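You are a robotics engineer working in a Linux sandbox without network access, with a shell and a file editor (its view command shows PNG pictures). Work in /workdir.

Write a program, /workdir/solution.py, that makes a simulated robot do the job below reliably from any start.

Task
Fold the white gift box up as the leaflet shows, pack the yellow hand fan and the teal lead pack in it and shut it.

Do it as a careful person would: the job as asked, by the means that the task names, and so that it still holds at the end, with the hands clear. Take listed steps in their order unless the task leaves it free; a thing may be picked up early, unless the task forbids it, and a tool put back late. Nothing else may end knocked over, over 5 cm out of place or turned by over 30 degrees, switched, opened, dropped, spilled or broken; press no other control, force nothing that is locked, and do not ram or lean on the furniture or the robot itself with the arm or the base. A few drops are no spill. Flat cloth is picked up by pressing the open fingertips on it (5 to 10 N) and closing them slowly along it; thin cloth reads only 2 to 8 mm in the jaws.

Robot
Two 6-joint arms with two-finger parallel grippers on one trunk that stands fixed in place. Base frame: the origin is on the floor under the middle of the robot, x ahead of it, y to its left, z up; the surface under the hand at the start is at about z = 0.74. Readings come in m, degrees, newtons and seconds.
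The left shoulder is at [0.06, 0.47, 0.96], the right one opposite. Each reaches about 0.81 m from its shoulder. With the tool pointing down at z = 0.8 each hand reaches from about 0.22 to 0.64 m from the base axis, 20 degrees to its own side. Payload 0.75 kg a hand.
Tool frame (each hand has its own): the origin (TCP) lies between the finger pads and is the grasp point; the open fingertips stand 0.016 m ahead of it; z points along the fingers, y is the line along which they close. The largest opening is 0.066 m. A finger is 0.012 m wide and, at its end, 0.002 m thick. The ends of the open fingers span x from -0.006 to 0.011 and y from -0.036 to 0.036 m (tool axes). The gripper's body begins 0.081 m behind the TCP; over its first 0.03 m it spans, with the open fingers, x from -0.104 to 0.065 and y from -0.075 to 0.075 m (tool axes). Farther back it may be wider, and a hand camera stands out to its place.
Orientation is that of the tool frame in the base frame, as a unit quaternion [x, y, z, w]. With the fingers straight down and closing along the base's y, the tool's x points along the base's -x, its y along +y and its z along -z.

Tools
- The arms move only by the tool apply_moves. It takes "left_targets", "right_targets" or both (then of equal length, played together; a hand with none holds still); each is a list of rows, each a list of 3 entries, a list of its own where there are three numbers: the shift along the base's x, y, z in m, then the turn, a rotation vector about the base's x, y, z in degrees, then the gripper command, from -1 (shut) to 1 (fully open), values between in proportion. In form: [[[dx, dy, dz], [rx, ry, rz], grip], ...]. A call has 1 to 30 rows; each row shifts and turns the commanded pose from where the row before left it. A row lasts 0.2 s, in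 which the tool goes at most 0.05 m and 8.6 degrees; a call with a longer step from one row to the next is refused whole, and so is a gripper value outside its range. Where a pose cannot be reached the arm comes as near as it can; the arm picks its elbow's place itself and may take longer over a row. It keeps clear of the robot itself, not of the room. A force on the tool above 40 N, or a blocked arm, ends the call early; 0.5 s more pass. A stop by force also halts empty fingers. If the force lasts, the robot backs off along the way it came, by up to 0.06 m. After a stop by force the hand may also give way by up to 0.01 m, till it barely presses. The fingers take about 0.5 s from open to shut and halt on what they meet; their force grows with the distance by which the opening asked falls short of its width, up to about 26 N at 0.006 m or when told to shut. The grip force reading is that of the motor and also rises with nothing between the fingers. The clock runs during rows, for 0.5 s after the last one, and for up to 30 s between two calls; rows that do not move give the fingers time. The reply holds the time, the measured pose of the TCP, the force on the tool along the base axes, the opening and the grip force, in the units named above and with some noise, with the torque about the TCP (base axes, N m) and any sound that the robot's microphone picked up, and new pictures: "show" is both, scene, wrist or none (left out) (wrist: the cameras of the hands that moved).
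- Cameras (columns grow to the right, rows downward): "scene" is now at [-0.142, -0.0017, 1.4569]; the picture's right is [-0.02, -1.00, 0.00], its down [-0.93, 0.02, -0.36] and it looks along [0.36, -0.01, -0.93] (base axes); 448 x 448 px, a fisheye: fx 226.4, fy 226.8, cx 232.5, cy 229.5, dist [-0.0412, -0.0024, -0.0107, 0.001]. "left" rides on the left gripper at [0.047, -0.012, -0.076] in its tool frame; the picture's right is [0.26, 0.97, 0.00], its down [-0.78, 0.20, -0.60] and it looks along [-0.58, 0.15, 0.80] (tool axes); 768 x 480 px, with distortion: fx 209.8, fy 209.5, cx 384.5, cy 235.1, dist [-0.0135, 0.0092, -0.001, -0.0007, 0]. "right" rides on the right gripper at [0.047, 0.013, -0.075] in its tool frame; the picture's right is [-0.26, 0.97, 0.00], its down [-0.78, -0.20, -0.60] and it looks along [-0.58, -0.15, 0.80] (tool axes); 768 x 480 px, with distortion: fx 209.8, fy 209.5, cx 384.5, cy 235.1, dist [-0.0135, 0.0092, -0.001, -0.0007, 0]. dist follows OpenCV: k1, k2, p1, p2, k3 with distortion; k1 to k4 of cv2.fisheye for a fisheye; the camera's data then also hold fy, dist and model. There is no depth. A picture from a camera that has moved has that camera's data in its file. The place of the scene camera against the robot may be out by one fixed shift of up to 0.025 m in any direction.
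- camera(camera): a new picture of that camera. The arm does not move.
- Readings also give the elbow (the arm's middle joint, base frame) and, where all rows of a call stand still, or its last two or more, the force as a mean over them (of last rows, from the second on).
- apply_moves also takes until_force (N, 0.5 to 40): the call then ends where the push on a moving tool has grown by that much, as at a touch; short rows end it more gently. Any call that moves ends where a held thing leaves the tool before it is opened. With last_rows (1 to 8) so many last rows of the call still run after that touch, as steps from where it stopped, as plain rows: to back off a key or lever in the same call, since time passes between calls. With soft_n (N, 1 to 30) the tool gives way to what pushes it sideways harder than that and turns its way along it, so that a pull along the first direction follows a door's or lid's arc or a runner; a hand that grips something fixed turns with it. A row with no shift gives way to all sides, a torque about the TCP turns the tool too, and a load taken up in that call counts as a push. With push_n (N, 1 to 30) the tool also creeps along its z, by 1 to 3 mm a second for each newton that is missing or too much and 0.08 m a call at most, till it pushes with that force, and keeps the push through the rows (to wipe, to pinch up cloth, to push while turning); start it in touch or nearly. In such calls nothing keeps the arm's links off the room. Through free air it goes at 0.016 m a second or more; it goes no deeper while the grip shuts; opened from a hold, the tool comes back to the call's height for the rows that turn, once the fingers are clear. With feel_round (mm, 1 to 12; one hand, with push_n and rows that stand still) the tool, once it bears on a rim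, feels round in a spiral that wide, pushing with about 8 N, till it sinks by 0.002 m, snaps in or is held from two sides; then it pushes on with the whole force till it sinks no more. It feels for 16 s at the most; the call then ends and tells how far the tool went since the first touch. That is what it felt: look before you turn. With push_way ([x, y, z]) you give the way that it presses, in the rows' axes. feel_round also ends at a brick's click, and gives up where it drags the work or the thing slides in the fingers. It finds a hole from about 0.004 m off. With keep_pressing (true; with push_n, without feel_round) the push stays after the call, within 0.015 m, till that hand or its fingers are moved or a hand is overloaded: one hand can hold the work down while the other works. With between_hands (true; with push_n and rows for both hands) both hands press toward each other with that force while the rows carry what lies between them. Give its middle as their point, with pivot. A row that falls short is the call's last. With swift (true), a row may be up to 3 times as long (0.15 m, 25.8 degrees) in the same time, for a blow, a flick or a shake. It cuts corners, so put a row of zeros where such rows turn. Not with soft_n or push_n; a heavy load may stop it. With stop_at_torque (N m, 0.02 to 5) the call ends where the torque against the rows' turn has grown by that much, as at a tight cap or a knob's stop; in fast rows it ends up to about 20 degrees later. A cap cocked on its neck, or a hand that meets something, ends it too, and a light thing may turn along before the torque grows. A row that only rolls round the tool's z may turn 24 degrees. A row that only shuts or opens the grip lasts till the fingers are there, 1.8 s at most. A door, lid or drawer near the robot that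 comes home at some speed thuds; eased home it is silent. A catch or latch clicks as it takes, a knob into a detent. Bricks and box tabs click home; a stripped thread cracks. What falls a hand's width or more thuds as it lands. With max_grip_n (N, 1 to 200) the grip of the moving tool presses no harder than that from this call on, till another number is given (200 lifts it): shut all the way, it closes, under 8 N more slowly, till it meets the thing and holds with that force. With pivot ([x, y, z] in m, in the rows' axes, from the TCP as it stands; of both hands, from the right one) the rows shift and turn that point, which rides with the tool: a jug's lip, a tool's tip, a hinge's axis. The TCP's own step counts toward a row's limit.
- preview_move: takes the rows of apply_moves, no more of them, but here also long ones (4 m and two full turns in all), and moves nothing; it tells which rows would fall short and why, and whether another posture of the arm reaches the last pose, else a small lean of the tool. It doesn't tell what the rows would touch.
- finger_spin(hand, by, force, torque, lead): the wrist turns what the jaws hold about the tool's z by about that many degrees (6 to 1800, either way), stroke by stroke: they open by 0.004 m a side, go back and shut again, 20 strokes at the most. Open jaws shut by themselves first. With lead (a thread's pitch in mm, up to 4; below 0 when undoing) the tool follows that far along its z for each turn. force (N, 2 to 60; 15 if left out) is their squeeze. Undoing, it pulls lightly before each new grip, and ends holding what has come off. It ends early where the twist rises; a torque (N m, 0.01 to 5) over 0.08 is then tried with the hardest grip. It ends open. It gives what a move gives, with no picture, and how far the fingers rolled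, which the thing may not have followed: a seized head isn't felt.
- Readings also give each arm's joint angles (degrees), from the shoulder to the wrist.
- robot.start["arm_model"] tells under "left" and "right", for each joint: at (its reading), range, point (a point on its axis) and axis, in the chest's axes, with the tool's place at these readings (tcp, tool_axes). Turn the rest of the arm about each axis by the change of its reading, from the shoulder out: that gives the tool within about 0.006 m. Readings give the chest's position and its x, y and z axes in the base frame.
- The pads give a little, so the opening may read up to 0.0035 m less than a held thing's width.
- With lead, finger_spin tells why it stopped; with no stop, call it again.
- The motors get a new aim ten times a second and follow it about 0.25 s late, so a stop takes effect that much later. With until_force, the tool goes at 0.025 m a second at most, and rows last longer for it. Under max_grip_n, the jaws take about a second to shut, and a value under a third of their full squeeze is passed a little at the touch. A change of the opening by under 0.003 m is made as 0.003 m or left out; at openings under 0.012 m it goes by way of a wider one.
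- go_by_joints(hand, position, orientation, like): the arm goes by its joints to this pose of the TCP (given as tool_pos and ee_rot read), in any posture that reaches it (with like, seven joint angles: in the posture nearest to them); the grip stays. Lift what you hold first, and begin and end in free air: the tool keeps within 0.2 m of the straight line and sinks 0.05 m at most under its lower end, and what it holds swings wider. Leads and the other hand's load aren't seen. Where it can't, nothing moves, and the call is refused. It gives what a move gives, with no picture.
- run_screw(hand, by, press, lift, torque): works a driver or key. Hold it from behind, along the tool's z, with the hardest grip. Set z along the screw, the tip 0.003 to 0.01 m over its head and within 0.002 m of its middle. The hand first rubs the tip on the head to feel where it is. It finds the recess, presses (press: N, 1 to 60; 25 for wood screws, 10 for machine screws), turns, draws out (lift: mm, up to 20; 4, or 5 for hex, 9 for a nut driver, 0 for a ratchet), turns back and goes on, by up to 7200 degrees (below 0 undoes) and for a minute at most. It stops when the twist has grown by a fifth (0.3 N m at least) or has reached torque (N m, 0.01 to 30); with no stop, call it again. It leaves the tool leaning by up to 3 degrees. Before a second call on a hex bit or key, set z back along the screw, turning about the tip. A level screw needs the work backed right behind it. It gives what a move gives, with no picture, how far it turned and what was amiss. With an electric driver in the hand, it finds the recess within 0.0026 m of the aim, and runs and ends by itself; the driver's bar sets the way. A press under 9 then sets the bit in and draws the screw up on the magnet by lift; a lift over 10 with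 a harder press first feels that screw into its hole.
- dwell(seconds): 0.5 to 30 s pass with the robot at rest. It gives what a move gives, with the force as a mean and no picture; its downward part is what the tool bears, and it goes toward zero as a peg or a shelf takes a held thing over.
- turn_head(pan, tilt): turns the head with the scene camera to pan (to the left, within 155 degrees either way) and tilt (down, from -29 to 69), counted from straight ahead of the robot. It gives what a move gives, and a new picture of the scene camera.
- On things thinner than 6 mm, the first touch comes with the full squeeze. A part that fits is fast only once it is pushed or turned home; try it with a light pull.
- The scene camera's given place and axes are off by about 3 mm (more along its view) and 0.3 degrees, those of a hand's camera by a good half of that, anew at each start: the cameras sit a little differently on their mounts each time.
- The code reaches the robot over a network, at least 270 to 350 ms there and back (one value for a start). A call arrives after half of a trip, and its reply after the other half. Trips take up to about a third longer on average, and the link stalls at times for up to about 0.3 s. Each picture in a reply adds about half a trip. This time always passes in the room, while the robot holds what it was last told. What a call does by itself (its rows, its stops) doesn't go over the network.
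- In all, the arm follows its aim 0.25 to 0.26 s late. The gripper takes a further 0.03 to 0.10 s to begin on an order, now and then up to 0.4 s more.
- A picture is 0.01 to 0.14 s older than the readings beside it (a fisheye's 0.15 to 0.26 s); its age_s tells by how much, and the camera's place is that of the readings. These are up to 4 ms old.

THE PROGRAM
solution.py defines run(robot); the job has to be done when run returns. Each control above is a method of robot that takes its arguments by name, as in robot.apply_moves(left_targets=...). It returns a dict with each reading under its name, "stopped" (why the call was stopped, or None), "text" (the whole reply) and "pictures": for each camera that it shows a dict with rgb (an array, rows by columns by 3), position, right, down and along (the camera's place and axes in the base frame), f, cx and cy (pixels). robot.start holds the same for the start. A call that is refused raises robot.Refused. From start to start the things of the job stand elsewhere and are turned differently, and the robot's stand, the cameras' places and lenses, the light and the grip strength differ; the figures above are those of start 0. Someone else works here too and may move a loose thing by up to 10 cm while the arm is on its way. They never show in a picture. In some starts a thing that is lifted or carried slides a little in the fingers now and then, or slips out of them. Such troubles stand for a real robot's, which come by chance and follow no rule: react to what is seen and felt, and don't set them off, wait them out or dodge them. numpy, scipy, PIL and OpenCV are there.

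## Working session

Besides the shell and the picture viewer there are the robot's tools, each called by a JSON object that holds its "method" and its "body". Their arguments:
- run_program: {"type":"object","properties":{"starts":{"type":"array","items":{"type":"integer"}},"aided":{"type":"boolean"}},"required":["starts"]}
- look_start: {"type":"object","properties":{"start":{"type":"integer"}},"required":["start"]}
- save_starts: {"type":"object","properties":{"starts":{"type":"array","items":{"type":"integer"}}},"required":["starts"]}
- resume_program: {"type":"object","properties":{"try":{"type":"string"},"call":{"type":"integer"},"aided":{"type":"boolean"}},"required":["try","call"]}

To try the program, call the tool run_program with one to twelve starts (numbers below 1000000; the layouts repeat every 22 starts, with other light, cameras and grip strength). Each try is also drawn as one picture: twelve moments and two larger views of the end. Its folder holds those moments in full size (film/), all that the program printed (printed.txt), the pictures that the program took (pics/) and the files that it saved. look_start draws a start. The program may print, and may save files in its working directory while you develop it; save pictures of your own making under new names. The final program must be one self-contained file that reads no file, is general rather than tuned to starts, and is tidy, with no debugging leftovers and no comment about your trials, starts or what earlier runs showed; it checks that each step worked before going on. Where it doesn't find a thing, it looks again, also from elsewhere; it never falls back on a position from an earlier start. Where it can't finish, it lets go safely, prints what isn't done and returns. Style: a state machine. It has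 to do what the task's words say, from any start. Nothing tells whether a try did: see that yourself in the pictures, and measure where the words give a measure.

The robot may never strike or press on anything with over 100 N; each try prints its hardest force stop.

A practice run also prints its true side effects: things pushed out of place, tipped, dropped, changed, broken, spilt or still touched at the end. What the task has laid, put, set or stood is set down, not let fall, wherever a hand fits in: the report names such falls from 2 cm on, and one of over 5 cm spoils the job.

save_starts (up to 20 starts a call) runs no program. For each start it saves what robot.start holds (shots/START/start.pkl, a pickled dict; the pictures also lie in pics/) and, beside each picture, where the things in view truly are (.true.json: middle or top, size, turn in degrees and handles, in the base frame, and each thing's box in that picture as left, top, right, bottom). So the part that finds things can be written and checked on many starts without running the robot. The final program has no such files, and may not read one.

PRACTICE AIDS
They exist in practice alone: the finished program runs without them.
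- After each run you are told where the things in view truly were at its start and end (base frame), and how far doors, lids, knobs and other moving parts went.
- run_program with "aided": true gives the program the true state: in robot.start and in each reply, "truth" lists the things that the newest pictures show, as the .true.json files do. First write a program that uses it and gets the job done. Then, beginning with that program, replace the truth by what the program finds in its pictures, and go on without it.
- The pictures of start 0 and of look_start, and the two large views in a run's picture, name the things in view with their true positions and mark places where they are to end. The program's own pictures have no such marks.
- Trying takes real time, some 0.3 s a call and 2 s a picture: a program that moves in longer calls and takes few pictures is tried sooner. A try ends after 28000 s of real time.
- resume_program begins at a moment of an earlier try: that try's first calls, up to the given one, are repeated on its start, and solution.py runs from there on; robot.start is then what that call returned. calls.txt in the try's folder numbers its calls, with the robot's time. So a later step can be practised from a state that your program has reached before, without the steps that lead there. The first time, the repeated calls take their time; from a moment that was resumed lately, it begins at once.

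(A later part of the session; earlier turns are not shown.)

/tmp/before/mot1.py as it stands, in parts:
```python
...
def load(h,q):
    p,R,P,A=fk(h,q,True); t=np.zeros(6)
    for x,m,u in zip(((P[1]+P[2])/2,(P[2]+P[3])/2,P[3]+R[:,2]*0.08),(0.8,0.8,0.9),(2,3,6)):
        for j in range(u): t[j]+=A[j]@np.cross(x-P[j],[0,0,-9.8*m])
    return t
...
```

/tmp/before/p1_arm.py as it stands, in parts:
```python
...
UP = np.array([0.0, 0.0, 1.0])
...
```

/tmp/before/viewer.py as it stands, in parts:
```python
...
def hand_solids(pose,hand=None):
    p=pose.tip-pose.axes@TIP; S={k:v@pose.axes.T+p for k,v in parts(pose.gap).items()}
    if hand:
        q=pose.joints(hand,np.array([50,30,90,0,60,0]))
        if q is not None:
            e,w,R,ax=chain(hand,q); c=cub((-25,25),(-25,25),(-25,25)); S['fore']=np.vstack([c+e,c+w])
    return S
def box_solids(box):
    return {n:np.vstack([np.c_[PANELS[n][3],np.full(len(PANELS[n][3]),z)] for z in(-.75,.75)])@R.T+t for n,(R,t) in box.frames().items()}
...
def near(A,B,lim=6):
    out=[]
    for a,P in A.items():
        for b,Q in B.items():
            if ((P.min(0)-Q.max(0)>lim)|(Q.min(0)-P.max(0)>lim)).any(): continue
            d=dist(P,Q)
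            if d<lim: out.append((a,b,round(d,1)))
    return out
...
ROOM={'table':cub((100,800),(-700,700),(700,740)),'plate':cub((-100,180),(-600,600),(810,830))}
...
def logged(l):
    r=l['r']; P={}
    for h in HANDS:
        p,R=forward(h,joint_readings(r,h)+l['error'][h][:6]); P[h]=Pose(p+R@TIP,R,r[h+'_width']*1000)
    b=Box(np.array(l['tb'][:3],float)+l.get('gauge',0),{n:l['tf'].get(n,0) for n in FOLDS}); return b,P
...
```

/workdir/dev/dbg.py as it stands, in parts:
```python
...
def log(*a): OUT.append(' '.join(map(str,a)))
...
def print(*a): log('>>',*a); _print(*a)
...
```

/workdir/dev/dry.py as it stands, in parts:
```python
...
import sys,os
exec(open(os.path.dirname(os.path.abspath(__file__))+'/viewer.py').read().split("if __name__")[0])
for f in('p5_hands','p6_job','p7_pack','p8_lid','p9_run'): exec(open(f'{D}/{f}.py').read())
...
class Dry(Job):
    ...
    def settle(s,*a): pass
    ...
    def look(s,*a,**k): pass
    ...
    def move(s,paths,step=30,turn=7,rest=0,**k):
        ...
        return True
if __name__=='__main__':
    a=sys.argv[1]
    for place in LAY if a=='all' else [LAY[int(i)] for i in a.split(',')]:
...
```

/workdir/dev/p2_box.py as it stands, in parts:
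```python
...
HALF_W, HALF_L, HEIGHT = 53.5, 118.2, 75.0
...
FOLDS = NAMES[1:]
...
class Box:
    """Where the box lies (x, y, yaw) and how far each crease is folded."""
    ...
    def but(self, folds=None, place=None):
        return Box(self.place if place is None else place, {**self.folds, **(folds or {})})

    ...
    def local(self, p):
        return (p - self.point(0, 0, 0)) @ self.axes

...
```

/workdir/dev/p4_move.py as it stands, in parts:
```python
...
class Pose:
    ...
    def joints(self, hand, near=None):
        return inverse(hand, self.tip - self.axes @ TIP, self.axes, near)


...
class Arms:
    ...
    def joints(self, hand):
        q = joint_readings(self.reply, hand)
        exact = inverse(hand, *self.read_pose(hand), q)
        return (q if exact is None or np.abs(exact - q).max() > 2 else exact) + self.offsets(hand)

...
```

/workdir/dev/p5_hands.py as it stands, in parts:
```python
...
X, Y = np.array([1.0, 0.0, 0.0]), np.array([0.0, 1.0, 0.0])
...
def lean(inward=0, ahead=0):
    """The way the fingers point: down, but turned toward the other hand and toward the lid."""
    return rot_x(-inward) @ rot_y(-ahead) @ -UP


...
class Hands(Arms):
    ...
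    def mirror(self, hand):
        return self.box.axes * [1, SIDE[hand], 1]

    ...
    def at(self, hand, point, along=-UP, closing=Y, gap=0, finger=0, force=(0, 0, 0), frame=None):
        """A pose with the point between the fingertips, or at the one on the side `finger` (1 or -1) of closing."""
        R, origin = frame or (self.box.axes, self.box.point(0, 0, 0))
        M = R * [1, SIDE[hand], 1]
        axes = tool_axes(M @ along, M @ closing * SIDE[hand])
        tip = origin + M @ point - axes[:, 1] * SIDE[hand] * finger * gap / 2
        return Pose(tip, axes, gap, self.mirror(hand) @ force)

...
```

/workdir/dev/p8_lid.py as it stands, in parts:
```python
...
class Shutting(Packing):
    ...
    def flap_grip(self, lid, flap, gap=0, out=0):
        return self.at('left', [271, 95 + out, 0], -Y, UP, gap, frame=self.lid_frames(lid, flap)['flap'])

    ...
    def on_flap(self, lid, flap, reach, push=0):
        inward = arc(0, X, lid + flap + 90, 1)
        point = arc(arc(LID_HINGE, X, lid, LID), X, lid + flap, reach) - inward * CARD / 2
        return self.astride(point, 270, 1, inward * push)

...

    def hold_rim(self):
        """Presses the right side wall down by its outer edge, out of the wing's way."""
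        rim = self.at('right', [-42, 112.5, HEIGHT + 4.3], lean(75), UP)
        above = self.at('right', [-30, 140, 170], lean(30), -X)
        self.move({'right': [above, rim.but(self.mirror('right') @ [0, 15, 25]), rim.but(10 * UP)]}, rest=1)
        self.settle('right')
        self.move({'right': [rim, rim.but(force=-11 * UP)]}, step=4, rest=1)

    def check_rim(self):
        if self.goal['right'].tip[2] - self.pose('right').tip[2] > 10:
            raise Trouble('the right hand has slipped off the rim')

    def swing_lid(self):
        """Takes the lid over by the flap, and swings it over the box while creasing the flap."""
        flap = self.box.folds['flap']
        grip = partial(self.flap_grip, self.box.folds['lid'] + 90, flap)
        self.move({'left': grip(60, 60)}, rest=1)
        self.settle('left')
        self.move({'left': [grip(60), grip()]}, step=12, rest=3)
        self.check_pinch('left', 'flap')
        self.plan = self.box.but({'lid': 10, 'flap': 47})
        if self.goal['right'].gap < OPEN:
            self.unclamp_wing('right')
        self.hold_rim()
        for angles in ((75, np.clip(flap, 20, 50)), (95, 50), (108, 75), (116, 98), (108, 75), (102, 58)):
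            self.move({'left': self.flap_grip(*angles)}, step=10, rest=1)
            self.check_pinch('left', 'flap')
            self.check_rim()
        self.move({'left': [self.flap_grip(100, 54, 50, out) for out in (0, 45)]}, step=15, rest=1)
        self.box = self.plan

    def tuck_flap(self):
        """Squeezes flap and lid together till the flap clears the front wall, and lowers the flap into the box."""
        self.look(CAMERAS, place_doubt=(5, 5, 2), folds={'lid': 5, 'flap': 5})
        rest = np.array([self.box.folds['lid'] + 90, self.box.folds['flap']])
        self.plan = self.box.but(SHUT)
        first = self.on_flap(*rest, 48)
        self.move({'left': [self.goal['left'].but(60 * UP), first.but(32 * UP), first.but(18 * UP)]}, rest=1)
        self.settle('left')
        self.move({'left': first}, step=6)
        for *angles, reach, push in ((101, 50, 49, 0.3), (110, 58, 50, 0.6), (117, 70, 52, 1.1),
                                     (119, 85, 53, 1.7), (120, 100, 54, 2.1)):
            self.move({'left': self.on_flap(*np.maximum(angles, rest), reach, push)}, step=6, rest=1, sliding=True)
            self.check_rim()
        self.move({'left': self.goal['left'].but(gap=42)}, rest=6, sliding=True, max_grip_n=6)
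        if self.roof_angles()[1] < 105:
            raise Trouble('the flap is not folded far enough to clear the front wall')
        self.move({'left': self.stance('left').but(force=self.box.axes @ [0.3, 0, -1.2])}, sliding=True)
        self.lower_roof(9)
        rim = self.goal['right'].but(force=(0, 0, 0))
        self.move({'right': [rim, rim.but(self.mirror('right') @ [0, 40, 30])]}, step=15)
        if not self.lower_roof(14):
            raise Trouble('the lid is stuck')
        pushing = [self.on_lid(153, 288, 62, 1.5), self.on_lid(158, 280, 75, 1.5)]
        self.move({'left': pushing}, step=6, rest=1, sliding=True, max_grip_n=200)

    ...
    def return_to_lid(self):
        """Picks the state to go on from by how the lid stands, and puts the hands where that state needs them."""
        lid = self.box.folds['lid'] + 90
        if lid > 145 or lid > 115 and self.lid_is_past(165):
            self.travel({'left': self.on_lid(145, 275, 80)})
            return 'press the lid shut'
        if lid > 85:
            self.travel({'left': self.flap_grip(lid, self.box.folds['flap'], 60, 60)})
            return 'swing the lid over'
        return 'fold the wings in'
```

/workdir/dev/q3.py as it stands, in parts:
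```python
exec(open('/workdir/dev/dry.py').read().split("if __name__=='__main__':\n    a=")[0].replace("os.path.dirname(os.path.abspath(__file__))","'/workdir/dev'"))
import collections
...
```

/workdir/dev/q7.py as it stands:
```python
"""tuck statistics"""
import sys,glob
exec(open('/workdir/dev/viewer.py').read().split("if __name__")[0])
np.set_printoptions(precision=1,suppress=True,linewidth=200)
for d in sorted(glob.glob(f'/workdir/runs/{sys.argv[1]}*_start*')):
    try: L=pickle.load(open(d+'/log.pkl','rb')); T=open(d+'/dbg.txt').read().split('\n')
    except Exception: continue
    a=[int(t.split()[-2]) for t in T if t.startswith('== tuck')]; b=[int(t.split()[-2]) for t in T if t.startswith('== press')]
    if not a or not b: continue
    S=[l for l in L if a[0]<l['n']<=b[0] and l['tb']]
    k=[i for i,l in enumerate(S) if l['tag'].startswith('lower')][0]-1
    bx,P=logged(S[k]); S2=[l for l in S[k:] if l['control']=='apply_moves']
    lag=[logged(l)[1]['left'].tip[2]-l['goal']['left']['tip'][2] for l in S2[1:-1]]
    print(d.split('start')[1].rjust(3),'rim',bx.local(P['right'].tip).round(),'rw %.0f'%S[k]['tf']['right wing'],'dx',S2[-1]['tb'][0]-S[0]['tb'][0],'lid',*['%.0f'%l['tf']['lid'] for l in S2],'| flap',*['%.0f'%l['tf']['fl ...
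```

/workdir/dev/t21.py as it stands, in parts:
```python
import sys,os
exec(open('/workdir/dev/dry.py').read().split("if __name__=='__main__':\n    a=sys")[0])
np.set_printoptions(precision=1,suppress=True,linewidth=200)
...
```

```bash
cd /workdir
cat > /tmp/h.py <<'E'
import sys
sys.argv=['x']
src=open('/workdir/dev/dry.py').read().split("if __name__=='__main__':\n    a=")[0].replace("os.path.dirname(os.path.abspath(__file__))","'/workdir/dev'")
__file__='/workdir/dev/dry.py'
exec(src)
for place in ([374,0,0],[410,5,-5]):
  m=Dry(place); m.box=Box(place,{**{n:90 for n in FOLDS},'lid':30,'flap':100})
  for L in (45,55,60,65,70,75):
    for c,n in((-X,'-X'),(X,'+X')):
        p=m.at('right',[-45,111,HEIGHT+6.5],lean(L),c); q=p.joints('right')
        S=hand_solids(p,'right'); l=m.on_flap(120,100,54)
        print(L,n,None if q is None else q.round(), [(a,b,d) for a,b,d in near(S,ROOM,45) if a[0]!='f' or a=='fore'], [(a,b,d) for a,b,d in near(S,hand_solids(l,'left'),40)],[(a,b,d) for a,b,d in near(S,box_solids(m.box),12) if a[0]!='f'])
E
python3 /tmp/h.py; grep -n "JOINT_M" dev/viewer.py | head -3; python3 dev/q7.py 086
```

```text
45 -X [ 37.  21. 123.  84.  34.  54.] [] [] []
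45 +X [  38.   21.  123.   83.   34. -124.] [] [] []
55 -X [ 34.  25. 126. 101.  44.  35.] [] [] []
55 +X [  34.   24.  126.  100.   43. -144.] [] [] []
60 -X [ 32.  27. 127. 106.  49.  28.] [('d405', 'table', 41.3)] [] []
60 +X [  33.   27.  127.  105.   49. -151.] [] [] []
65 -X [ 31.  30. 128. 110.  56.  23.] [('d405', 'table', 28.9)] [] []
65 +X [  31.   30.  128.  109.   55. -156.] [] [] []
70 -X [ 30.  33. 128. 112.  62.  18.] [('d405', 'table', 17.0)] [] []
70 +X [  30.   33.  128.  112.   61. -161.] [] [] []
75 -X [ 29.  37. 128. 114.  68.  15.] [('d405', 'table', 5.5)] [] []
75 +X [  29.   36.  128.  114.   68. -165.] [('cam', 'table', 43.9)] [] []
45 -X [ 37.  23. 120.  85.  32.  58.] [] [] []
45 +X [  38.   23.  119.   84.   32. -120.] [] [] []
55 -X [ 34.  26. 123. 104.  41.  37.] [] [] []
55 +X [  35.   26.  123.  103.   40. -142.] [] [] []
60 -X [ 33.  29. 124. 110.  47.  30.] [('d405', 'table', 41.3)] [] []
60 +X [  33.   28.  124.  109.   46. -149.] [] [] []
65 -X [ 32.  31. 125. 114.  53.  24.] [('d405', 'table', 28.9)] [] []
65 +X [  32.   31.  125.  114.   52. -155.] [] [] []
70 -X [ 31.  34. 125. 117.  59.  19.] [('d405', 'table', 17.0)] [] []
70 +X [  31.   34.  125.  117.   59. -160.] [] [] []
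75 -X [ 30.  38. 125. 120.  66.  16.] [('d405', 'table', 5.5)] [] []
75 +X [  30.   37.  125.  120.   65. -164.] [('cam', 'table', 43.9)] [] []
40:JOINT_MIN = np.array([-175, -104, 14, -175, -105, -175]); JOINT_MAX = np.array([175, 70, 178, 175, 126, 175])
100 rim [ -48. -106.   78.] rw 94 dx 1 lid 28 38 46 49 54 59 64 64 65 66 | flap 113 113 110 106 109 111 113 112 112 106 | lag 2 6 4 3 3 2 2 1 | stops 1
102 rim [ -49. -112.   79.] rw 92 dx 0 lid 42 46 50 54 58 62 62 62 68 | flap 113 113 113 113 113 113 113 113 105 | lag 1 1 2 2 1 2 3 | stops 0
104 rim [ -46. -107.   77.] rw 94 dx 11 lid 31 37 42 45 50 50 66 66 72 | flap 113 113 113 113 113 113 106 106 104 | lag 2 2 8 10 9 -0 -0 | stops 1
105 rim [ -47. -111.   80.] rw 94 dx 5 lid 44 47 52 56 61 65 64 64 70 | flap 109 107 107 108 109 109 105 105 104 | lag 3 3 3 3 3 3 3 | stops 0
106 rim [ -46. -108.   77.] rw 95 dx 4 lid 29 36 40 45 50 54 61 62 66 | flap 113 113 113 113 113 113 113 113 106 | lag 1 2 4 4 5 -1 -2 | stops 0
107 rim [ -47. -110.   79.] rw 95 dx 10 lid 36 44 44 48 53 59 66 64 64 70 | flap 113 109 111 113 113 113 113 106 106 105 | lag 6 3 6 6 5 3 1 0 | stops 1
108 rim [ -47. -108.   77.] rw 93 dx -2 lid 33 34 40 43 43 43 48 48 65 | flap 123 121 123 124 125 128 126 126 75 | lag 4 4 3 7 12 8 8 | stops 0
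109 rim [ -48. -112.   81.] rw 96 dx 1 lid 36 38 42 44 49 56 62 63 63 67 | flap 113 112 112 113 113 113 113 113 113 106 | lag 6 7 4 6 5 2 1 1 | stops 1
 39 rim [ -49. -111.   80.] rw 94 dx 6 lid 45 47 52 57 62 66 65 65 69 | flap 111 109 110 110 110 111 104 104 105 | lag 4 4 5 4 5 5 5 | stops 0
 42 rim [ -47. -109.   76.] rw 92 dx 7 lid 42 45 50 54 59 64 63 63 69 | flap 113 111 111 112 112 112 106 106 105 | lag 3 3 2 2 1 0 0 | stops 0
 47 rim [ -49. -114.   80.] rw 96 dx -1 lid 30 35 40 45 52 60 61 61 64 | flap 113 113 113 113 113 113 113 113 107 | lag 5 7 7 7 4 4 3 | stops 0
 99 rim [ -49. -108.   77.] rw 93 dx -1 lid 30 31 37 42 43 43 54 66 | flap 121 120 120 120 121 121 122 106 | lag 5 6 7 11 12 4 | stops 0
```

```bash
cd /workdir; cat > dev/q9.py <<'E'
"""holder landing: believed y at landing, after the look, and by truth"""
import sys,glob
exec(open('/workdir/dev/viewer.py').read().split("if __name__")[0])
np.set_printoptions(precision=1,suppress=True,linewidth=200)
for d in sorted(glob.glob(f'/workdir/runs/{sys.argv[1]}*')):
    L=pickle.load(open(d+'/log.pkl','rb')); o=[]
    def bel(l): return Box(**pickle.loads(l['state'])['box']).local(logged(l)[1]['right'].tip)
    H=[i for i,l in enumerate(L) if l['tag'].startswith('hold_rim')]
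    T=[i for i,l in enumerate(L) if l['tag'].startswith('tuck_flap')]
    if not H or not T: continue
    H=[i for i in H if i<T[0]]
    print(d.split('start')[1].rjust(3),*[bel(L[i]) for i in H],'| before look',bel(L[T[0]-4]),'after',bel(L[T[0]]),'true',logged(L[T[0]])[0].local(logged(L[T[0]])[1]['right'].tip))
E
python3 dev/q9.py 086; python3 dev/q9.py 087
```

```text
100 [ -44.4 -109.    90.3] [ -47.6 -110.8   78.8] | before look [ -47.4 -111.5   77.8] after [ -45.5 -108.2   78.5] true [ -49.3 -106.1   78.5]
102 [ -45.9 -109.4   87.5] [ -47.3 -113.    79.1] | before look [ -46.9 -113.2   79.1] after [ -45.7 -113.    78.7] true [ -48.9 -112.8   78.7]
104 [ -45.4 -107.5   91.3] [ -47.4 -110.    78.2] | before look [ -45.3 -111.4   77.9] after [ -42.6 -109.6   77.3] true [ -44.9 -108.8   77.3]
105 [ -45.4 -108.8   90.3] [ -46.2 -111.1   80.1] | before look [ -46.7 -111.4   79.9] after [ -45.8 -110.9   80.5] true [ -46.3 -110.9   80.5]
106 [ -45.  -108.3   90.5] [ -48.  -112.2   78.6] | before look [ -48.5 -112.9   78. ] after [ -43.6 -110.7   78. ] true [ -44.1 -108.7   78. ]
107 [ -44.5 -107.2   91.8] [ -46.5 -110.8   79.1] | before look [ -46.2 -112.6   78.6] after [ -45.2 -110.3   78.8] true [ -47.6 -110.5   78.8]
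108 [ -45.7 -108.6   91.3] [ -48.1 -111.4   77.2] | before look [ -48.5 -111.7   77.1] after [ -44.6 -110.3   76.6] true [ -46.9 -108.3   76.6]
109 [ -47.4 -109.6   91.3] [ -47.2 -111.5   80.4] | before look [ -47.1 -112.8   80. ] after [ -46.1 -112.9   79.9] true [ -48.4 -111.3   79.9]
 39 [ -45.  -109.4   91.6] [ -45.1 -111.1   80.2] | before look [ -45.7 -111.7   80.8] after [ -46.7 -111.7   80.2] true [ -49.1 -111.1   80.2]
 42 [ -42.8 -107.    91.6] [ -47.2 -110.8   76.9] | before look [ -47.8 -111.1   76.7] after [ -45.6 -108.8   76.1] true [ -47.3 -109.2   76.1]
 47 [ -45.8 -108.7   90.9] [ -46.1 -111.3   80.4] | before look [ -47.6 -113.1   79.8] after [ -49.  -113.    79.9] true [ -50.3 -113.4   79.9]
 99 [ -45.1 -109.6   90.3] [ -48.4 -110.5   78.8] | before look [ -49.2 -111.5   77.3] after [ -45.6 -109.    78. ] true [ -48.1 -108.3   78. ]
100 [ -42.1 -115.6   85.1] [ -43.3 -112.8   78. ] | before look [ -43.  -112.6   78. ] after [ -43.7 -113.5   77.9] true [ -46.8 -112.1   77.9]
102 [ -44.7 -113.2   86.5] [ -42.6 -112.8   75.2] | before look [ -42.7 -111.9   75.6] after [ -42.4 -113.8   75.2] true [ -45.1 -111.6   75.2]
104 [ -42.5 -112.9   87.7] [ -42.5 -112.9   76.9] | before look [ -43.3 -112.6   76.9] after [ -41.7 -111.4   77.3] true [ -43.5 -111.5   77.3]
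108 [ -42.3 -111.4   88.8] [ -43.7 -111.4   77.3] | before look [ -43.9 -111.5   76.6] after [ -42.8 -111.3   76.5] true [ -43.6 -111.6   76.5]
110 [ -45.1 -112.9   87. ] [ -45.8 -115.9   75.4] | before look [ -45.4 -115.2   75.9] after [ -44.9 -117.3   75.6] true [ -46.6 -118.2   75.6]
111 [ -43.4 -112.1   87.3] [ -45.  -111.6   75.5] | before look [ -44.9 -111.1   75.2] after [ -44.1 -109.9   75.2] true [ -47.1 -110.9   75.2]
112 [ -40.6 -112.9   88.7] [ -43.7 -112.9   76.6] | before look [ -44.4 -112.1   76.2] after [ -42.2 -109.5   76.2] true [ -47.6 -110.    76.2]
113 [ -43.2 -112.8   88.4] [ -44.3 -112.4   77.1] | before look [ -43.7 -111.6   77.8] after [ -45.1 -112.4   77.5] true [ -46.3 -112.3   77.5]
114 [ -41.  -112.6   88.8] [ -43.4 -112.2   77.6] | before look [ -43.5 -111.9   77.5] after [ -41.3 -112.2   78.1] true [ -46.3 -110.2   78.1]
115 [ -43.4 -113.7   89.8] [ -45.4 -113.4   76.7] | before look [ -44.3 -113.4   76.8] after [ -43.8 -112.3   76.8] true [ -46.5 -113.2   76.8]
 42 [ -42.6 -113.8   85.9] [ -44.6 -113.5   75.4] | before look [ -44.8 -113.    75.5] after [ -41.6 -111.6   75.5] true [ -47.1 -112.8   75.5]
 99 [ -43.3 -113.4   89. ] [ -43.4 -113.    77.1] | before look [ -43.9 -113.3   76.7] after [ -40.9 -114.4   76.9] true [ -43.9 -113.3   76.9]
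```

```bash
cd /workdir; python3 - <<'E'
p='dev/p8_lid.py'; s=open(p).read()
a=s.index("    def hold_rim(self):"); b=s.index("    def check_rim(self):")
s=s[:a]+'''    def hold_rim(self):
        """Presses the right side wall down near its front end, out of the wing's way."""
        def rim(out=0, up=0):
            return self.at('right', [-43, 110.5 + out, HEIGHT + 6.5 + up], lean(60), -X)

        self.move({'right': [self.at('right', [-30, 140, 170], lean(30), -X), rim(15, 25)]}, rest=2)
        self.look(['right'], place_doubt=(3, 3, 1), folds={'lid': 3})
        self.move({'right': rim(0, 10)}, rest=1)
        self.settle('right')
        self.move({'right': [rim(), rim().but(force=-11 * UP)]}, step=4, rest=1)

'''+s[b:]
s=s.replace('''        self.plan = self.box.but({'lid': 10, 'flap': 47})
''','''        self.plan = self.box.but({'lid': -5, 'flap': 52})
''')
s=s.replace('''((75, np.clip(flap, 20, 50)), (95, 50), (108, 75), (116, 98), (108, 75), (102, 58)):''','''((65, np.clip(flap, 20, 50)), (80, 50), (92, 78), (98, 103), (90, 78), (85, 60)):''')
s=s.replace("self.flap_grip(100, 54, 50, out)","self.flap_grip(84, 56, 50, out)")
s=s.replace("[self.goal['left'].but(60 * UP), first.but(32 * UP), first.but(18 * UP)]","[self.goal['left'].but(60 * UP), first.but(38 * UP), first.but(18 * UP)]")
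s=s.replace('''((101, 50, 49, 0.3), (110, 58, 50, 0.6), (117, 70, 52, 1.1),
                                     (119, 85, 53, 1.7), (120, 100, 54, 2.1)):''','''((90, 52, 50, 0.2), (100, 54, 51, 0.4), (109, 60, 52, 0.7),
                                     (115, 71, 53, 1.1), (118, 85, 53, 1.7), (119, 100, 54, 2.1)):''')
s=s.replace("first = self.on_flap(*rest, 48)","first = self.on_flap(*rest, 49)")
s=s.replace("        if lid > 85:\n","        if lid > 65:\n")
open(p,'w').write(s)
E
sed -n '/def hold_rim/,/def lower_roof/p' dev/p8_lid.py; F=1 dev/dall 0,1 "wings,swing,tuck,press"
```

```text
    def hold_rim(self):
        """Presses the right side wall down near its front end, out of the wing's way."""
        def rim(out=0, up=0):
            return self.at('right', [-43, 110.5 + out, HEIGHT + 6.5 + up], lean(60), -X)

        self.move({'right': [self.at('right', [-30, 140, 170], lean(30), -X), rim(15, 25)]}, rest=2)
        self.look(['right'], place_doubt=(3, 3, 1), folds={'lid': 3})
        self.move({'right': rim(0, 10)}, rest=1)
        self.settle('right')
        self.move({'right': [rim(), rim().but(force=-11 * UP)]}, step=4, rest=1)

    def check_rim(self):
        if self.goal['right'].tip[2] - self.pose('right').tip[2] > 10:
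            raise Trouble('the right hand has slipped off the rim')

    def swing_lid(self):
        """Takes the lid over by the flap, and swings it over the box while creasing the flap."""
        flap = self.box.folds['flap']
        grip = partial(self.flap_grip, self.box.folds['lid'] + 90, flap)
        self.move({'left': grip(60, 60)}, rest=1)
        self.settle('left')
        self.move({'left': [grip(60), grip()]}, step=12, rest=3)
        self.check_pinch('left', 'flap')
        self.plan = self.box.but({'lid': -5, 'flap': 52})
        if self.goal['right'].gap < OPEN:
            self.unclamp_wing('right')
        self.hold_rim()
        for angles in ((65, np.clip(flap, 20, 50)), (80, 50), (92, 78), (98, 103), (90, 78), (85, 60)):
            self.move({'left': self.flap_grip(*angles)}, step=10, rest=1)
            self.check_pinch('left', 'flap')
            self.check_rim()
        self.move({'left': [self.flap_grip(84, 56, 50, out) for out in (0, 45)]}, step=15, rest=1)
        self.box = self.plan

    def tuck_flap(self):
        """Squeezes flap and lid together till the flap clears the front wall, and lowers the flap into the box."""
        self.look(CAMERAS, place_doubt=(5, 5, 2), folds={'lid': 5, 'flap': 5})
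        rest = np.array([self.box.folds['lid'] + 90, self.box.folds['flap']])
        self.plan = self.box.but(SHUT)
        first = self.on_flap(*rest, 49)
        self.move({'left': [self.goal['left'].but(60 * UP), first.but(38 * UP), first.but(18 * UP)]}, rest=1)
        self.settle('left')
        self.move({'left': first}, step=6)
        for *angles, reach, push in ((90, 52, 50, 0.2), (100, 54, 51, 0.4), (109, 60, 52, 0.7),
                                     (115, 71, 53, 1.1), (118, 85, 53, 1.7), (119, 100, 54, 2.1)):
            self.move({'left': self.on_flap(*np.maximum(angles, rest), reach, push)}, step=6, rest=1, sliding=True)
            self.check_rim()
        self.move({'left': self.goal['left'].but(gap=42)}, rest=6, sliding=True, max_grip_n=6)
        if self.roof_angles()[1] < 105:
            raise Trouble('the flap is not folded far enough to clear the front wall')
        self.move({'left': self.stance('left').but(force=self.box.axes @ [0.3, 0, -1.2])}, sliding=True)
        self.lower_roof(9)
        rim = self.goal['right'].but(force=(0, 0, 0))
        self.move({'right': [rim, rim.but(self.mirror('right') @ [0, 40, 30])]}, step=15)
        if not self.lower_roof(14):
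            raise Trouble('the lid is stuck')
        pushing = [self.on_lid(153, 288, 62, 1.5), self.on_lid(158, 280, 75, 1.5)]
        self.move({'left': pushing}, step=6, rest=1, sliding=True, max_grip_n=200)

    def lower_roof(self, lag):
0 (365, -142, -29)
  225 tuck_flap {ld405/flap: 2.6}
  226 tuck_flap {lrail/flap: 0.0, ld405/flap: 0.9}
  227 tuck_flap {lrail/flap: 0.0, lcam/flap: 0.0, ld405/flap: 0.0, lbody/flap: 0.0}
  228 tuck_flap {lrail/flap: 0.0, lcam/flap: 0.0, ld405/flap: 0.0, lbody/flap: 0.0}
  229 tuck_flap {lrail/flap: 0.0, lcam/flap: 0.0, ld405/flap: 0.0, lbody/flap: 0.0}
  230 lower_roof<tuck_flap {lrail/flap: 0.0, lcam/flap: 4.8, lbody/flap: 0.0}
  231 lower_roof<tuck_flap {lrail/flap: 0.0}
  232 lower_roof<tuck_flap {lrail/flap: 0.0}
  233 lower_roof<tuck_flap {lrail/flap: 0.0}
  234 lower_roof<tuck_flap {lrail/flap: 3.8}
  235 tuck_flap {lrail/flap: 3.8}
  241 press_lid {lrail/flap: 0.0}
  242 travel<press_lid {lf-1/flap: 0.0}
1 (305, -15, -31)
  235 tuck_flap {ld405/flap: 2.6}
  236 tuck_flap {lrail/flap: 0.0, ld405/flap: 0.9}
  237 tuck_flap {lrail/flap: 0.0, lcam/flap: 0.0, ld405/flap: 0.0, lbody/flap: 0.0}
  238 tuck_flap {lrail/flap: 0.0, lcam/flap: 0.0, ld405/flap: 0.0, lbody/flap: 0.0}
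  239 tuck_flap {lrail/flap: 0.0, lcam/flap: 0.0, ld405/flap: 0.0, lbody/flap: 0.0}
  240 lower_roof<tuck_flap {lrail/flap: 0.0, lcam/flap: 4.8, lbody/flap: 0.0}
  241 lower_roof<tuck_flap {lrail/flap: 0.0}
  242 lower_roof<tuck_flap {lrail/flap: 0.0}
  243 lower_roof<tuck_flap {lrail/flap: 0.0}
  244 lower_roof<tuck_flap {lrail/flap: 3.8}
  245 tuck_flap {lrail/flap: 3.8}
  251 press_lid {lrail/flap: 0.0}
  252 travel<press_lid {lf-1/flap: 0.0}
```

```bash
cd /workdir; python3 - <<'E'
p='dev/p8_lid.py'; s=open(p).read()
s=s.replace("rim.but(self.mirror('right') @ [0, 40, 30])]}, step=15)","rim.but(self.mirror('right') @ [0, 40, 30])]}, step=15, sliding=True)")
open(p,'w').write(s)
E
./mr b1
```

```text
(no output)
```

{"method": "run_program", "body": {"starts": [110,42,115,113,116,117,118,119,120,121,122,123], "aided": true}}

```text
start 110: the program ran to its end; ended at 783 s after 353 calls; force stops 0; side effects: none; picture: runs/090_start110/film.png
truly, at the start (base frame, m): white gift box middle [0.365, -0.142, 0.741], turned -119.0 degrees; yellow hand fan middle [0.522, 0.285, 0.774], turned -55.0 degrees; white gift box inside top [0.369, -0.144, 0.742], turned -119.0 degrees; teal lead pack middle [0.352, -0.448, 0.751], turned 29.0 degrees; white gift box left front ear middle [0.356, 0.023, 0.741], turned to -0.0 degrees (shut 90.0, open 0.0); white gift box left outer wall middle [0.442, -0.006, 0.741], turned to -0.0 degrees (shut 90.0, open 0.0); white gift box left wall top middle [0.462, 0.028, 0.741], turned to 0.0 degrees (shut 90.0, open 0.0); white gift box right back ear middle [0.374, -0.308, 0.741], turned to 0.0 degrees (shut 90.0, open 0.0); white gift box right lid wing middle [0.455, -0.351, 0.741], turned to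 0.0 degrees (shut 90.0, open 0.0); white gift box left inner wall middle [0.481, 0.063, 0.741], turned to 0.0 degrees (shut 90.0, open 0.0); white gift box front wall middle [0.286, -0.097, 0.741], turned to -0.0 degrees (shut 90.0, open 0.0); white gift box back wall middle [0.445, -0.187, 0.741], turned to -0.0 degrees (shut 90.0, open 0.0); white gift box lid middle [0.523, -0.231, 0.741], turned to -0.0 degrees (shut 90.0, open 0.0); white gift box right outer wall middle [0.288, -0.278, 0.741], turned to -0.0 degrees (shut 90.0, open 0.0); white gift box right wall top middle [0.269, -0.313, 0.741], turned to 0.0 degrees (shut 90.0, open 0.0); white gift box left back ear middle [0.512, -0.064, 0.741], turned to 0.0 degrees (shut 90.0, open 0.0)
truly, at the end (base frame, m): white gift box middle [0.381, 0.003, 0.741], turned -92.0 degrees; white gift box left wall top middle [0.385, 0.12, 0.816], turned to 87.0 degrees (shut 90.0, open 0.0); white gift box right wall top middle [0.377, -0.113, 0.816], turned to 89.7 degrees (shut 90.0, open 0.0); white gift box left lid wing middle [0.386, 0.112, 0.786], turned to 93.2 degrees (shut 90.0, open 0.0); white gift box left outer wall middle [0.385, 0.122, 0.779], turned to 89.7 degrees (shut 90.0, open 0.0); white gift box left inner wall middle [0.385, 0.117, 0.779], turned to 92.5 degrees (shut 90.0, open 0.0); white gift box right lid wing middle [0.378, -0.106, 0.786], turned to 90.6 degrees (shut 90.0, open 0.0); white gift box right outer wall middle [0.377, -0.115, 0.779], turned to 89.7 degrees (shut 90.0, open 0.0); white gift box right inner wall middle [0.377, -0.11, 0.779], turned to 89.8 degrees (shut 90.0, open 0.0); white gift box lid middle [0.381, 0.003, 0.814], turned to 91.4 degrees (shut 90.0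, open 0.0); white gift box back wall middle [0.434, 0.002, 0.779], turned to 90.9 degrees (shut 90.0, open 0.0); white gift box front wall middle [0.327, 0.005, 0.778], turned to 89.4 degrees (shut 90.0, open 0.0)
truly, parts that move: white gift box left front ear turns from 90 (shut) to 0 (open) degrees: -0 at the start, -76.1 to 162.7 on the way, 89.5 at the end; white gift box left outer wall turns from 90 (shut) to 0 (open) degrees: -0 at the start, -0.2 to 90.3 on the way, 89.7 at the end; white gift box left wall top turns from 90 (shut) to 0 (open) degrees: 0 at the start, -3.7 to 90.5 on the way, 87 at the end; white gift box right back ear turns from 90 (shut) to 0 (open) degrees: 0 at the start, -72.2 to 153.5 on the way, 89.5 at the end; white gift box right lid wing turns from 90 (shut) to 0 (open) degrees: 0 at the start, 0 to 172 on the way, 90.6 at the end; white gift box left inner wall turns from 90 (shut) to 0 (open) degrees: 0 at the start, -0.1 to 108.4 on the way, 92.5 at the end; white gift box front wall turns from 90 (shut) to 0 (open) degrees: -0 at the start, -0 to 163.9 on the way, 89.4 at the end; white gift box back wall turns from 90 (shut) to 0 (open) degrees: -0 at the start, -0 to 165.1 on the way, 90.9 at the end
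Done: the box is folded, packed and shut.
n353 real 942 (381, 3, -2.0, 0) lid=91

start 42: the program ran to its end; ended at 928 s after 421 calls; force stops 1, the hardest at 40 N; side effects: none; picture: runs/090_start42/film.png
truly, at the start (base frame, m): white gift box middle [0.282, -0.07, 0.741], turned -114.0 degrees; yellow hand fan middle [0.406, 0.406, 0.774], turned -71.0 degrees; white gift box inside top [0.285, -0.072, 0.742], turned -114.0 degrees; teal lead pack middle [0.278, -0.391, 0.751], turned -70.0 degrees; white gift box left wall top middle [0.361, 0.109, 0.741], turned to 0.0 degrees (shut 90.0, open 0.0); white gift box left inner wall middle [0.377, 0.145, 0.741], turned to 0.0 degrees (shut 90.0, open 0.0); white gift box left outer wall middle [0.345, 0.073, 0.741], turned to -0.0 degrees (shut 90.0, open 0.0); white gift box left front ear middle [0.257, 0.094, 0.741], turned to -0.0 degrees (shut 90.0, open 0.0); white gift box left back ear middle [0.42, 0.022, 0.741], turned to 0.0 degrees (shut 90.0, open 0.0); white gift box back wall middle [0.365, -0.107, 0.741], turned to -0.0 degrees (shut 90.0, open 0.0); white gift box right back ear middle [0.307, -0.234, 0.741], turned to 0.0 degrees (shut 90.0, open 0.0); white gift box right outer wall middle [0.219, -0.213, 0.741], turned to -0.0 degrees (shut 90.0, open 0.0); white gift box lid middle [0.447, -0.143, 0.741], turned to -0.0 degrees (shut 90.0, open 0.0); white gift box right lid wing middle [0.391, -0.27, 0.741], turned to 0.0 degrees (shut 90.0, open 0.0); white gift box right wall top middle [0.202, -0.249, 0.741], turned to 0.0 degrees (shut 90.0, open 0.0); white gift box front wall middle [0.199, -0.033, 0.741], turned to -0.0 degrees (shut 90.0, open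 0.0)
truly, at the end (base frame, m): white gift box middle [0.404, -0.014, 0.741], turned -102.0 degrees; yellow hand fan middle [0.408, -0.017, 0.786], turned 76.0 degrees; white gift box inside top [0.408, -0.015, 0.742], turned -102.0 degrees; teal lead pack middle [0.42, 0.038, 0.753], turned -11.0 degrees; white gift box right lid wing middle [0.425, -0.13, 0.875], turned to 92.3 degrees (shut 90.0, open 0.0); white gift box left lid wing middle [0.468, 0.083, 0.875], turned to 92.6 degrees (shut 90.0, open 0.0); white gift box right wall top middle [0.381, -0.128, 0.816], turned to 95.7 degrees (shut 90.0, open 0.0); white gift box left wall top middle [0.428, 0.1, 0.816], turned to 85.7 degrees (shut 90.0, open 0.0); white gift box right back ear middle [0.41, -0.134, 0.777], turned to 89.5 degrees (shut 90.0, open 0.0); white gift box tuck flap middle [0.472, -0.028, 0.946], turned to 47.6 degrees (shut 90.0, open 0.0); white gift box right outer wall middle [0.38, -0.13, 0.779], turned to 89.7 degrees (shut 90.0, open 0.0); white gift box right inner wall middle [0.381, -0.125, 0.779], turned to 83.7 degrees (shut 90.0, open 0.0); white gift box left outer wall middle [0.428, 0.102, 0.779], turned to 89.7 degrees (shut 90.0, open 0.0); white gift box left inner wall middle [0.427, 0.097, 0.779], turned to 93.7 degrees (shut 90.0, open 0.0); white gift box lid middle [0.473, -0.028, 0.866], turned to -17.9 degrees (shut 90.0, open 0.0); white gift box left back ear middle [0.457, 0.093, 0.777], turned to 89.5 degrees (shut 90.0, open 0.0)
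truly, parts that move: white gift box left wall top turns from 90 (shut) to 0 (open) degrees: 0 at the start, -3.9 to 90.9 on the way, 85.7 at the end; white gift box left inner wall turns from 90 (shut) to 0 (open) degrees: 0 at the start, -0.4 to 107.9 on the way, 93.7 at the end; white gift box left outer wall turns from 90 (shut) to 0 (open) degrees: -0 at the start, -0.2 to 90.3 on the way, 89.7 at the end; white gift box left front ear turns from 90 (shut) to 0 (open) degrees: -0 at the start, -75.6 to 167.5 on the way, 89.5 at the end; white gift box left back ear turns from 90 (shut) to 0 (open) degrees: 0 at the start, -72.8 to 153 on the way, 89.5 at the end; white gift box back wall turns from 90 (shut) to 0 (open) degrees: -0 at the start, -0 to 164.8 on the way, 89.7 at the end; white gift box right back ear turns from 90 (shut) to 0 (open) degrees: 0 at the start, -72.8 to 156 on the way, 89.5 at the end; white gift box right outer wall turns from 90 (shut) to 0 (open) degrees: -0 at the start, -0 to 90.3 on the way, 89.7 at the end
Trouble in "tuck the flap in": a pose is out of reach.
Trouble in "tuck the flap in": a pose is out of reach.
Trouble in "tuck the flap in": a pose is out of reach.
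Trouble in "swing the lid over": the flap is not in the left jaws.
Trouble in "swing the lid over": the flap is not in the left jaws.
Trouble in "swing the lid over": the right hand has slipped off the rim.
Trouble in "swing the lid over": the flap is not in the left jaws.
Not done: swing the lid over, tuck the flap in, press the lid shut.
n421 real 1111 (404, -14, -12.0, 0) lid=-18

start 115: the program ran to its end; ended at 1102 s after 500 calls; force stops 0; side effects: none; picture: runs/090_start115/film.png
truly, at the start (base frame, m): white gift box middle [0.341, 0.078, 0.741], turned -114.0 degrees; yellow hand fan middle [0.553, 0.484, 0.774], turned 107.0 degrees; white gift box inside top [0.344, 0.076, 0.742], turned -114.0 degrees; teal lead pack middle [0.51, -0.275, 0.751], turned -106.0 degrees; white gift box left outer wall middle [0.404, 0.221, 0.741], turned to -0.0 degrees (shut 90.0, open 0.0); white gift box left wall top middle [0.42, 0.257, 0.741], turned to 0.0 degrees (shut 90.0, open 0.0); white gift box left inner wall middle [0.436, 0.293, 0.741], turned to 0.0 degrees (shut 90.0, open 0.0); white gift box right back ear middle [0.366, -0.086, 0.741], turned to 0.0 degrees (shut 90.0, open 0.0); white gift box left front ear middle [0.315, 0.242, 0.741], turned to -0.0 degrees (shut 90.0, open 0.0); white gift box right outer wall middle [0.278, -0.065, 0.741], turned to -0.0 degrees (shut 90.0, open 0.0); white gift box left back ear middle [0.479, 0.17, 0.741], turned to 0.0 degrees (shut 90.0, open 0.0); white gift box right wall top middle [0.262, -0.101, 0.741], turned to 0.0 degrees (shut 90.0, open 0.0); white gift box back wall middle [0.424, 0.041, 0.741], turned to -0.0 degrees (shut 90.0, open 0.0); white gift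 box right lid wing middle [0.45, -0.122, 0.741], turned to 0.0 degrees (shut 90.0, open 0.0); white gift box right inner wall middle [0.246, -0.137, 0.741], turned to 0.0 degrees (shut 90.0, open 0.0); white gift box right front ear middle [0.203, -0.014, 0.741], turned to -0.0 degrees (shut 90.0, open 0.0)
truly, at the end (base frame, m): white gift box middle [0.345, -0.007, 0.741], turned -84.0 degrees; yellow hand fan middle [0.322, -0.018, 0.786], turned 101.0 degrees; teal lead pack middle [0.334, 0.04, 0.753], turned -168.0 degrees; white gift box left lid wing middle [0.396, 0.102, 0.875], turned to 103.8 degrees (shut 90.0, open 0.0); white gift box right lid wing middle [0.418, -0.105, 0.875], turned to 99.6 degrees (shut 90.0, open 0.0); white gift box right wall top middle [0.358, -0.123, 0.816], turned to 89.0 degrees (shut 90.0, open 0.0); white gift box left wall top middle [0.333, 0.109, 0.816], turned to 86.4 degrees (shut 90.0, open 0.0); white gift box right outer wall middle [0.358, -0.125, 0.779], turned to 89.6 degrees (shut 90.0, open 0.0); white gift box left back ear middle [0.363, 0.112, 0.777], turned to 89.5 degrees (shut 90.0, open 0.0); white gift box right inner wall middle [0.357, -0.12, 0.779], turned to 90.4 degrees (shut 90.0, open 0.0); white gift box left outer wall middle [0.333, 0.111, 0.779], turned to 89.7 degrees (shut 90.0, open 0.0); white gift box left inner wall middle [0.333, 0.106, 0.779], turned to 93.1 degrees (shut 90.0, open 0.0); white gift box tuck flap middle [0.448, 0.004, 0.934], turned to 54.4 degrees (shut 90.0, open 0.0); white gift box lid middle [0.43, 0.002, 0.859], turned to -34.1 degrees (shut 90.0, open 0.0); white gift box back wall middle [0.399, -0.001, 0.779], turned to 89.1 degrees (shut 90.0, open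 0.0); white gift box front wall middle [0.292, -0.013, 0.778], turned to 89.7 degrees (shut 90.0, open 0.0)
truly, parts that move: white gift box left outer wall turns from 90 (shut) to 0 (open) degrees: -0 at the start, -0.2 to 90.3 on the way, 89.7 at the end; white gift box left wall top turns from 90 (shut) to 0 (open) degrees: 0 at the start, -1.7 to 91.4 on the way, 86.4 at the end; white gift box left inner wall turns from 90 (shut) to 0 (open) degrees: 0 at the start, -0.4 to 107.2 on the way, 93.1 at the end; white gift box right back ear turns from 90 (shut) to 0 (open) degrees: 0 at the start, -70.3 to 152.8 on the way, 89.5 at the end; white gift box left front ear turns from 90 (shut) to 0 (open) degrees: -0 at the start, -76.7 to 161.8 on the way, 89.5 at the end; white gift box right outer wall turns from 90 (shut) to 0 (open) degrees: -0 at the start, -0 to 90.3 on the way, 89.6 at the end; white gift box left back ear turns from 90 (shut) to 0 (open) degrees: 0 at the start, -70.3 to 152.1 on the way, 89.5 at the end; white gift box right wall top turns from 90 (shut) to 0 (open) degrees: 0 at the start, 0 to 98.4 on the way, 89 at the end
Trouble in "tuck the flap in": a pose is out of reach.
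Trouble in "swing the lid over": the right hand has slipped off the rim.
Trouble in "tuck the flap in": a pose is out of reach.
Trouble in "tuck the flap in": a pose is out of reach.
Trouble in "swing the lid over": the box does not look as it should.
Trouble in "swing the lid over": the box does not look as it should.
Trouble in "swing the lid over": the box does not look as it should.
Not done: swing the lid over, tuck the flap in, press the lid shut.
n500 real 1246 (345, -7, 6.0, 0) lid=-34

start 113: the program ran to its end; ended at 993 s after 452 calls; force stops 1, the hardest at 40 N; side effects: none; picture: runs/090_start113/film.png
truly, at the start (base frame, m): white gift box middle [0.331, 0.029, 0.741], turned -97.0 degrees; yellow hand fan middle [0.549, 0.343, 0.774], turned 13.0 degrees; white gift box inside top [0.335, 0.029, 0.742], turned -97.0 degrees; teal lead pack middle [0.421, -0.259, 0.751], turned 108.0 degrees; white gift box right outer wall middle [0.311, -0.126, 0.741], turned to -0.0 degrees (shut 90.0, open 0.0); white gift box right back ear middle [0.402, -0.121, 0.741], turned to 0.0 degrees (shut 90.0, open 0.0); white gift box left inner wall middle [0.361, 0.262, 0.741], turned to 0.0 degrees (shut 90.0, open 0.0); white gift box right wall top middle [0.306, -0.165, 0.741], turned to 0.0 degrees (shut 90.0, open 0.0); white gift box left wall top middle [0.356, 0.223, 0.741], turned to 0.0 degrees (shut 90.0, open 0.0); white gift box left back ear middle [0.438, 0.156, 0.741], turned to 0.0 degrees (shut 90.0, open 0.0); white gift box left outer wall middle [0.351, 0.184, 0.741], turned to -0.0 degrees (shut 90.0, open 0.0); white gift box right front ear middle [0.225, -0.098, 0.741], turned to -0.0 degrees (shut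 90.0, open 0.0); white gift box back wall middle [0.422, 0.017, 0.741], turned to -0.0 degrees (shut 90.0, open 0.0); white gift box right inner wall middle [0.301, -0.204, 0.741], turned to 0.0 degrees (shut 90.0, open 0.0); white gift box left lid wing middle [0.528, 0.143, 0.741], turned to 0.0 degrees (shut 90.0, open 0.0); white gift box right lid wing middle [0.493, -0.131, 0.741], turned to 0.0 degrees (shut 90.0, open 0.0)
truly, at the end (base frame, m): white gift box middle [0.366, -0.013, 0.741], turned -89.0 degrees; white gift box right wall top middle [0.367, -0.129, 0.816], turned to 96.9 degrees (shut 90.0, open 0.0); white gift box left wall top middle [0.365, 0.103, 0.816], turned to 88.1 degrees (shut 90.0, open 0.0); white gift box right lid wing middle [0.369, -0.119, 0.786], turned to 97.2 degrees (shut 90.0, open 0.0); white gift box right outer wall middle [0.367, -0.131, 0.779], turned to 89.7 degrees (shut 90.0, open 0.0); white gift box right inner wall middle [0.367, -0.126, 0.779], turned to 82.6 degrees (shut 90.0, open 0.0); white gift box left lid wing middle [0.367, 0.095, 0.786], turned to 94.7 degrees (shut 90.0, open 0.0); white gift box left outer wall middle [0.365, 0.106, 0.779], turned to 89.7 degrees (shut 90.0, open 0.0); white gift box left inner wall middle [0.365, 0.101, 0.779], turned to 91.4 degrees (shut 90.0, open 0.0); white gift box lid middle [0.366, -0.013, 0.814], turned to 91.5 degrees (shut 90.0, open 0.0); white gift box back wall middle [0.419, -0.012, 0.779], turned to 90.8 degrees (shut 90.0, open 0.0); white gift box front wall middle [0.312, -0.013, 0.778], turned to 89.4 degrees (shut 90.0, open 0.0); white gift box tuck flap middle [0.314, -0.013, 0.777], turned to 88.2 degrees (shut 90.0, open 0.0); gift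 box leaflet middle [0.761, 0.097, 0.873], turned -90.0 degrees; manual carton middle [0.75, -0.4, 0.795], turned -88.0 degrees
truly, parts that move: white gift box right outer wall turns from 90 (shut) to 0 (open) degrees: -0 at the start, -0 to 90.3 on the way, 89.7 at the end; white gift box right back ear turns from 90 (shut) to 0 (open) degrees: 0 at the start, -73.3 to 150.2 on the way, 89.5 at the end; white gift box left inner wall turns from 90 (shut) to 0 (open) degrees: 0 at the start, -0.6 to 106.1 on the way, 91.4 at the end; white gift box right wall top turns from 90 (shut) to 0 (open) degrees: 0 at the start, -1.8 to 97.2 on the way, 96.9 at the end; white gift box left wall top turns from 90 (shut) to 0 (open) degrees: 0 at the start, -1.9 to 91.5 on the way, 88.1 at the end; white gift box left back ear turns from 90 (shut) to 0 (open) degrees: 0 at the start, -73.2 to 153.9 on the way, 89.5 at the end; white gift box left outer wall turns from 90 (shut) to 0 (open) degrees: -0 at the start, -0.3 to 90.2 on the way, 89.7 at the end; white gift box right front ear turns from 90 (shut) to 0 (open) degrees: -0 at the start, -75 to 164.2 on the way, 89.5 at the end
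Trouble in "tuck the flap in": a pose is out of reach.
Trouble in "tuck the flap in": a pose is out of reach.
Trouble in "tuck the flap in": a pose is out of reach.
Done: the box is folded, packed and shut.
n452 real 1219 (366, -13, 1.0, 0) lid=92

start 116: the program ran to its end; ended at 851 s after 388 calls; force stops 0; side effects: none; picture: runs/090_start116/film.png
truly, at the start (base frame, m): white gift box middle [0.259, 0.034, 0.741], turned -104.0 degrees; yellow hand fan middle [0.428, 0.422, 0.774], turned 74.0 degrees; white gift box inside top [0.263, 0.033, 0.742], turned -104.0 degrees; teal lead pack middle [0.42, -0.283, 0.751], turned 80.0 degrees; white gift box right back ear middle [0.313, -0.123, 0.741], turned to 0.0 degrees (shut 90.0, open 0.0); white gift box right lid wing middle [0.402, -0.143, 0.741], turned to 0.0 degrees (shut 90.0, open 0.0); white gift box back wall middle [0.348, 0.012, 0.741], turned to -0.0 degrees (shut 90.0, open 0.0); white gift box right outer wall middle [0.222, -0.118, 0.741], turned to -0.0 degrees (shut 90.0, open 0.0); white gift box left inner wall middle [0.315, 0.262, 0.741], turned to 0.0 degrees (shut 90.0, open 0.0); white gift box lid middle [0.435, -0.009, 0.741], turned to -0.0 degrees (shut 90.0, open 0.0); white gift box right wall top middle [0.213, -0.156, 0.741], turned to 0.0 degrees (shut 90.0, open 0.0); white gift box left wall top middle [0.305, 0.224, 0.741], turned to 0.0 degrees (shut 90.0, open 0.0); white gift box left back ear middle [0.379, 0.149, 0.741], turned to 0.0 degrees (shut 90.0, open 0.0); white gift box left outer wall middle [0.296, 0.186, 0.741], turned to -0.0 degrees (shut 90.0, open 0.0); white gift box right inner wall middle [0.204, -0.194,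 0.741], turned to 0.0 degrees (shut 90.0, open 0.0); white gift box left lid wing middle [0.468, 0.126, 0.741], turned to 0.0 degrees (shut 90.0, open 0.0)
truly, at the end (base frame, m): white gift box middle [0.412, -0.023, 0.741], turned -109.0 degrees; yellow hand fan middle [0.413, -0.025, 0.786], turned 71.0 degrees; white gift box inside top [0.416, -0.025, 0.742], turned -109.0 degrees; teal lead pack middle [0.432, 0.027, 0.753], turned -17.0 degrees; white gift box right lid wing middle [0.397, -0.13, 0.867], turned to 98.6 degrees (shut 90.0, open 0.0); white gift box left lid wing middle [0.468, 0.071, 0.867], turned to 94.2 degrees (shut 90.0, open 0.0); white gift box right wall top middle [0.373, -0.133, 0.816], turned to 88.6 degrees (shut 90.0, open 0.0); white gift box left wall top middle [0.451, 0.086, 0.816], turned to 87.7 degrees (shut 90.0, open 0.0); white gift box tuck flap middle [0.455, -0.039, 0.955], turned to 0.4 degrees (shut 90.0, open 0.0); white gift box right outer wall middle [0.372, -0.135, 0.779], turned to 89.7 degrees (shut 90.0, open 0.0); white gift box right inner wall middle [0.374, -0.13, 0.779], turned to 90.8 degrees (shut 90.0, open 0.0); white gift box left front ear middle [0.422, 0.096, 0.777], turned to 89.5 degrees (shut 90.0, open 0.0); white gift box lid middle [0.459, -0.04, 0.868], turned to 1.5 degrees (shut 90.0, open 0.0); white gift box left outer wall middle [0.451, 0.088, 0.779], turned to 89.7 degrees (shut 90.0, open 0.0); white gift box left inner wall middle [0.45, 0.084, 0.779], turned to 91.7 degrees (shut 90.0, open 0.0); white gift box left back ear middle [0.478, 0.076, 0.776], turned to 89.5 degrees (shut 90.0, open 0.0)
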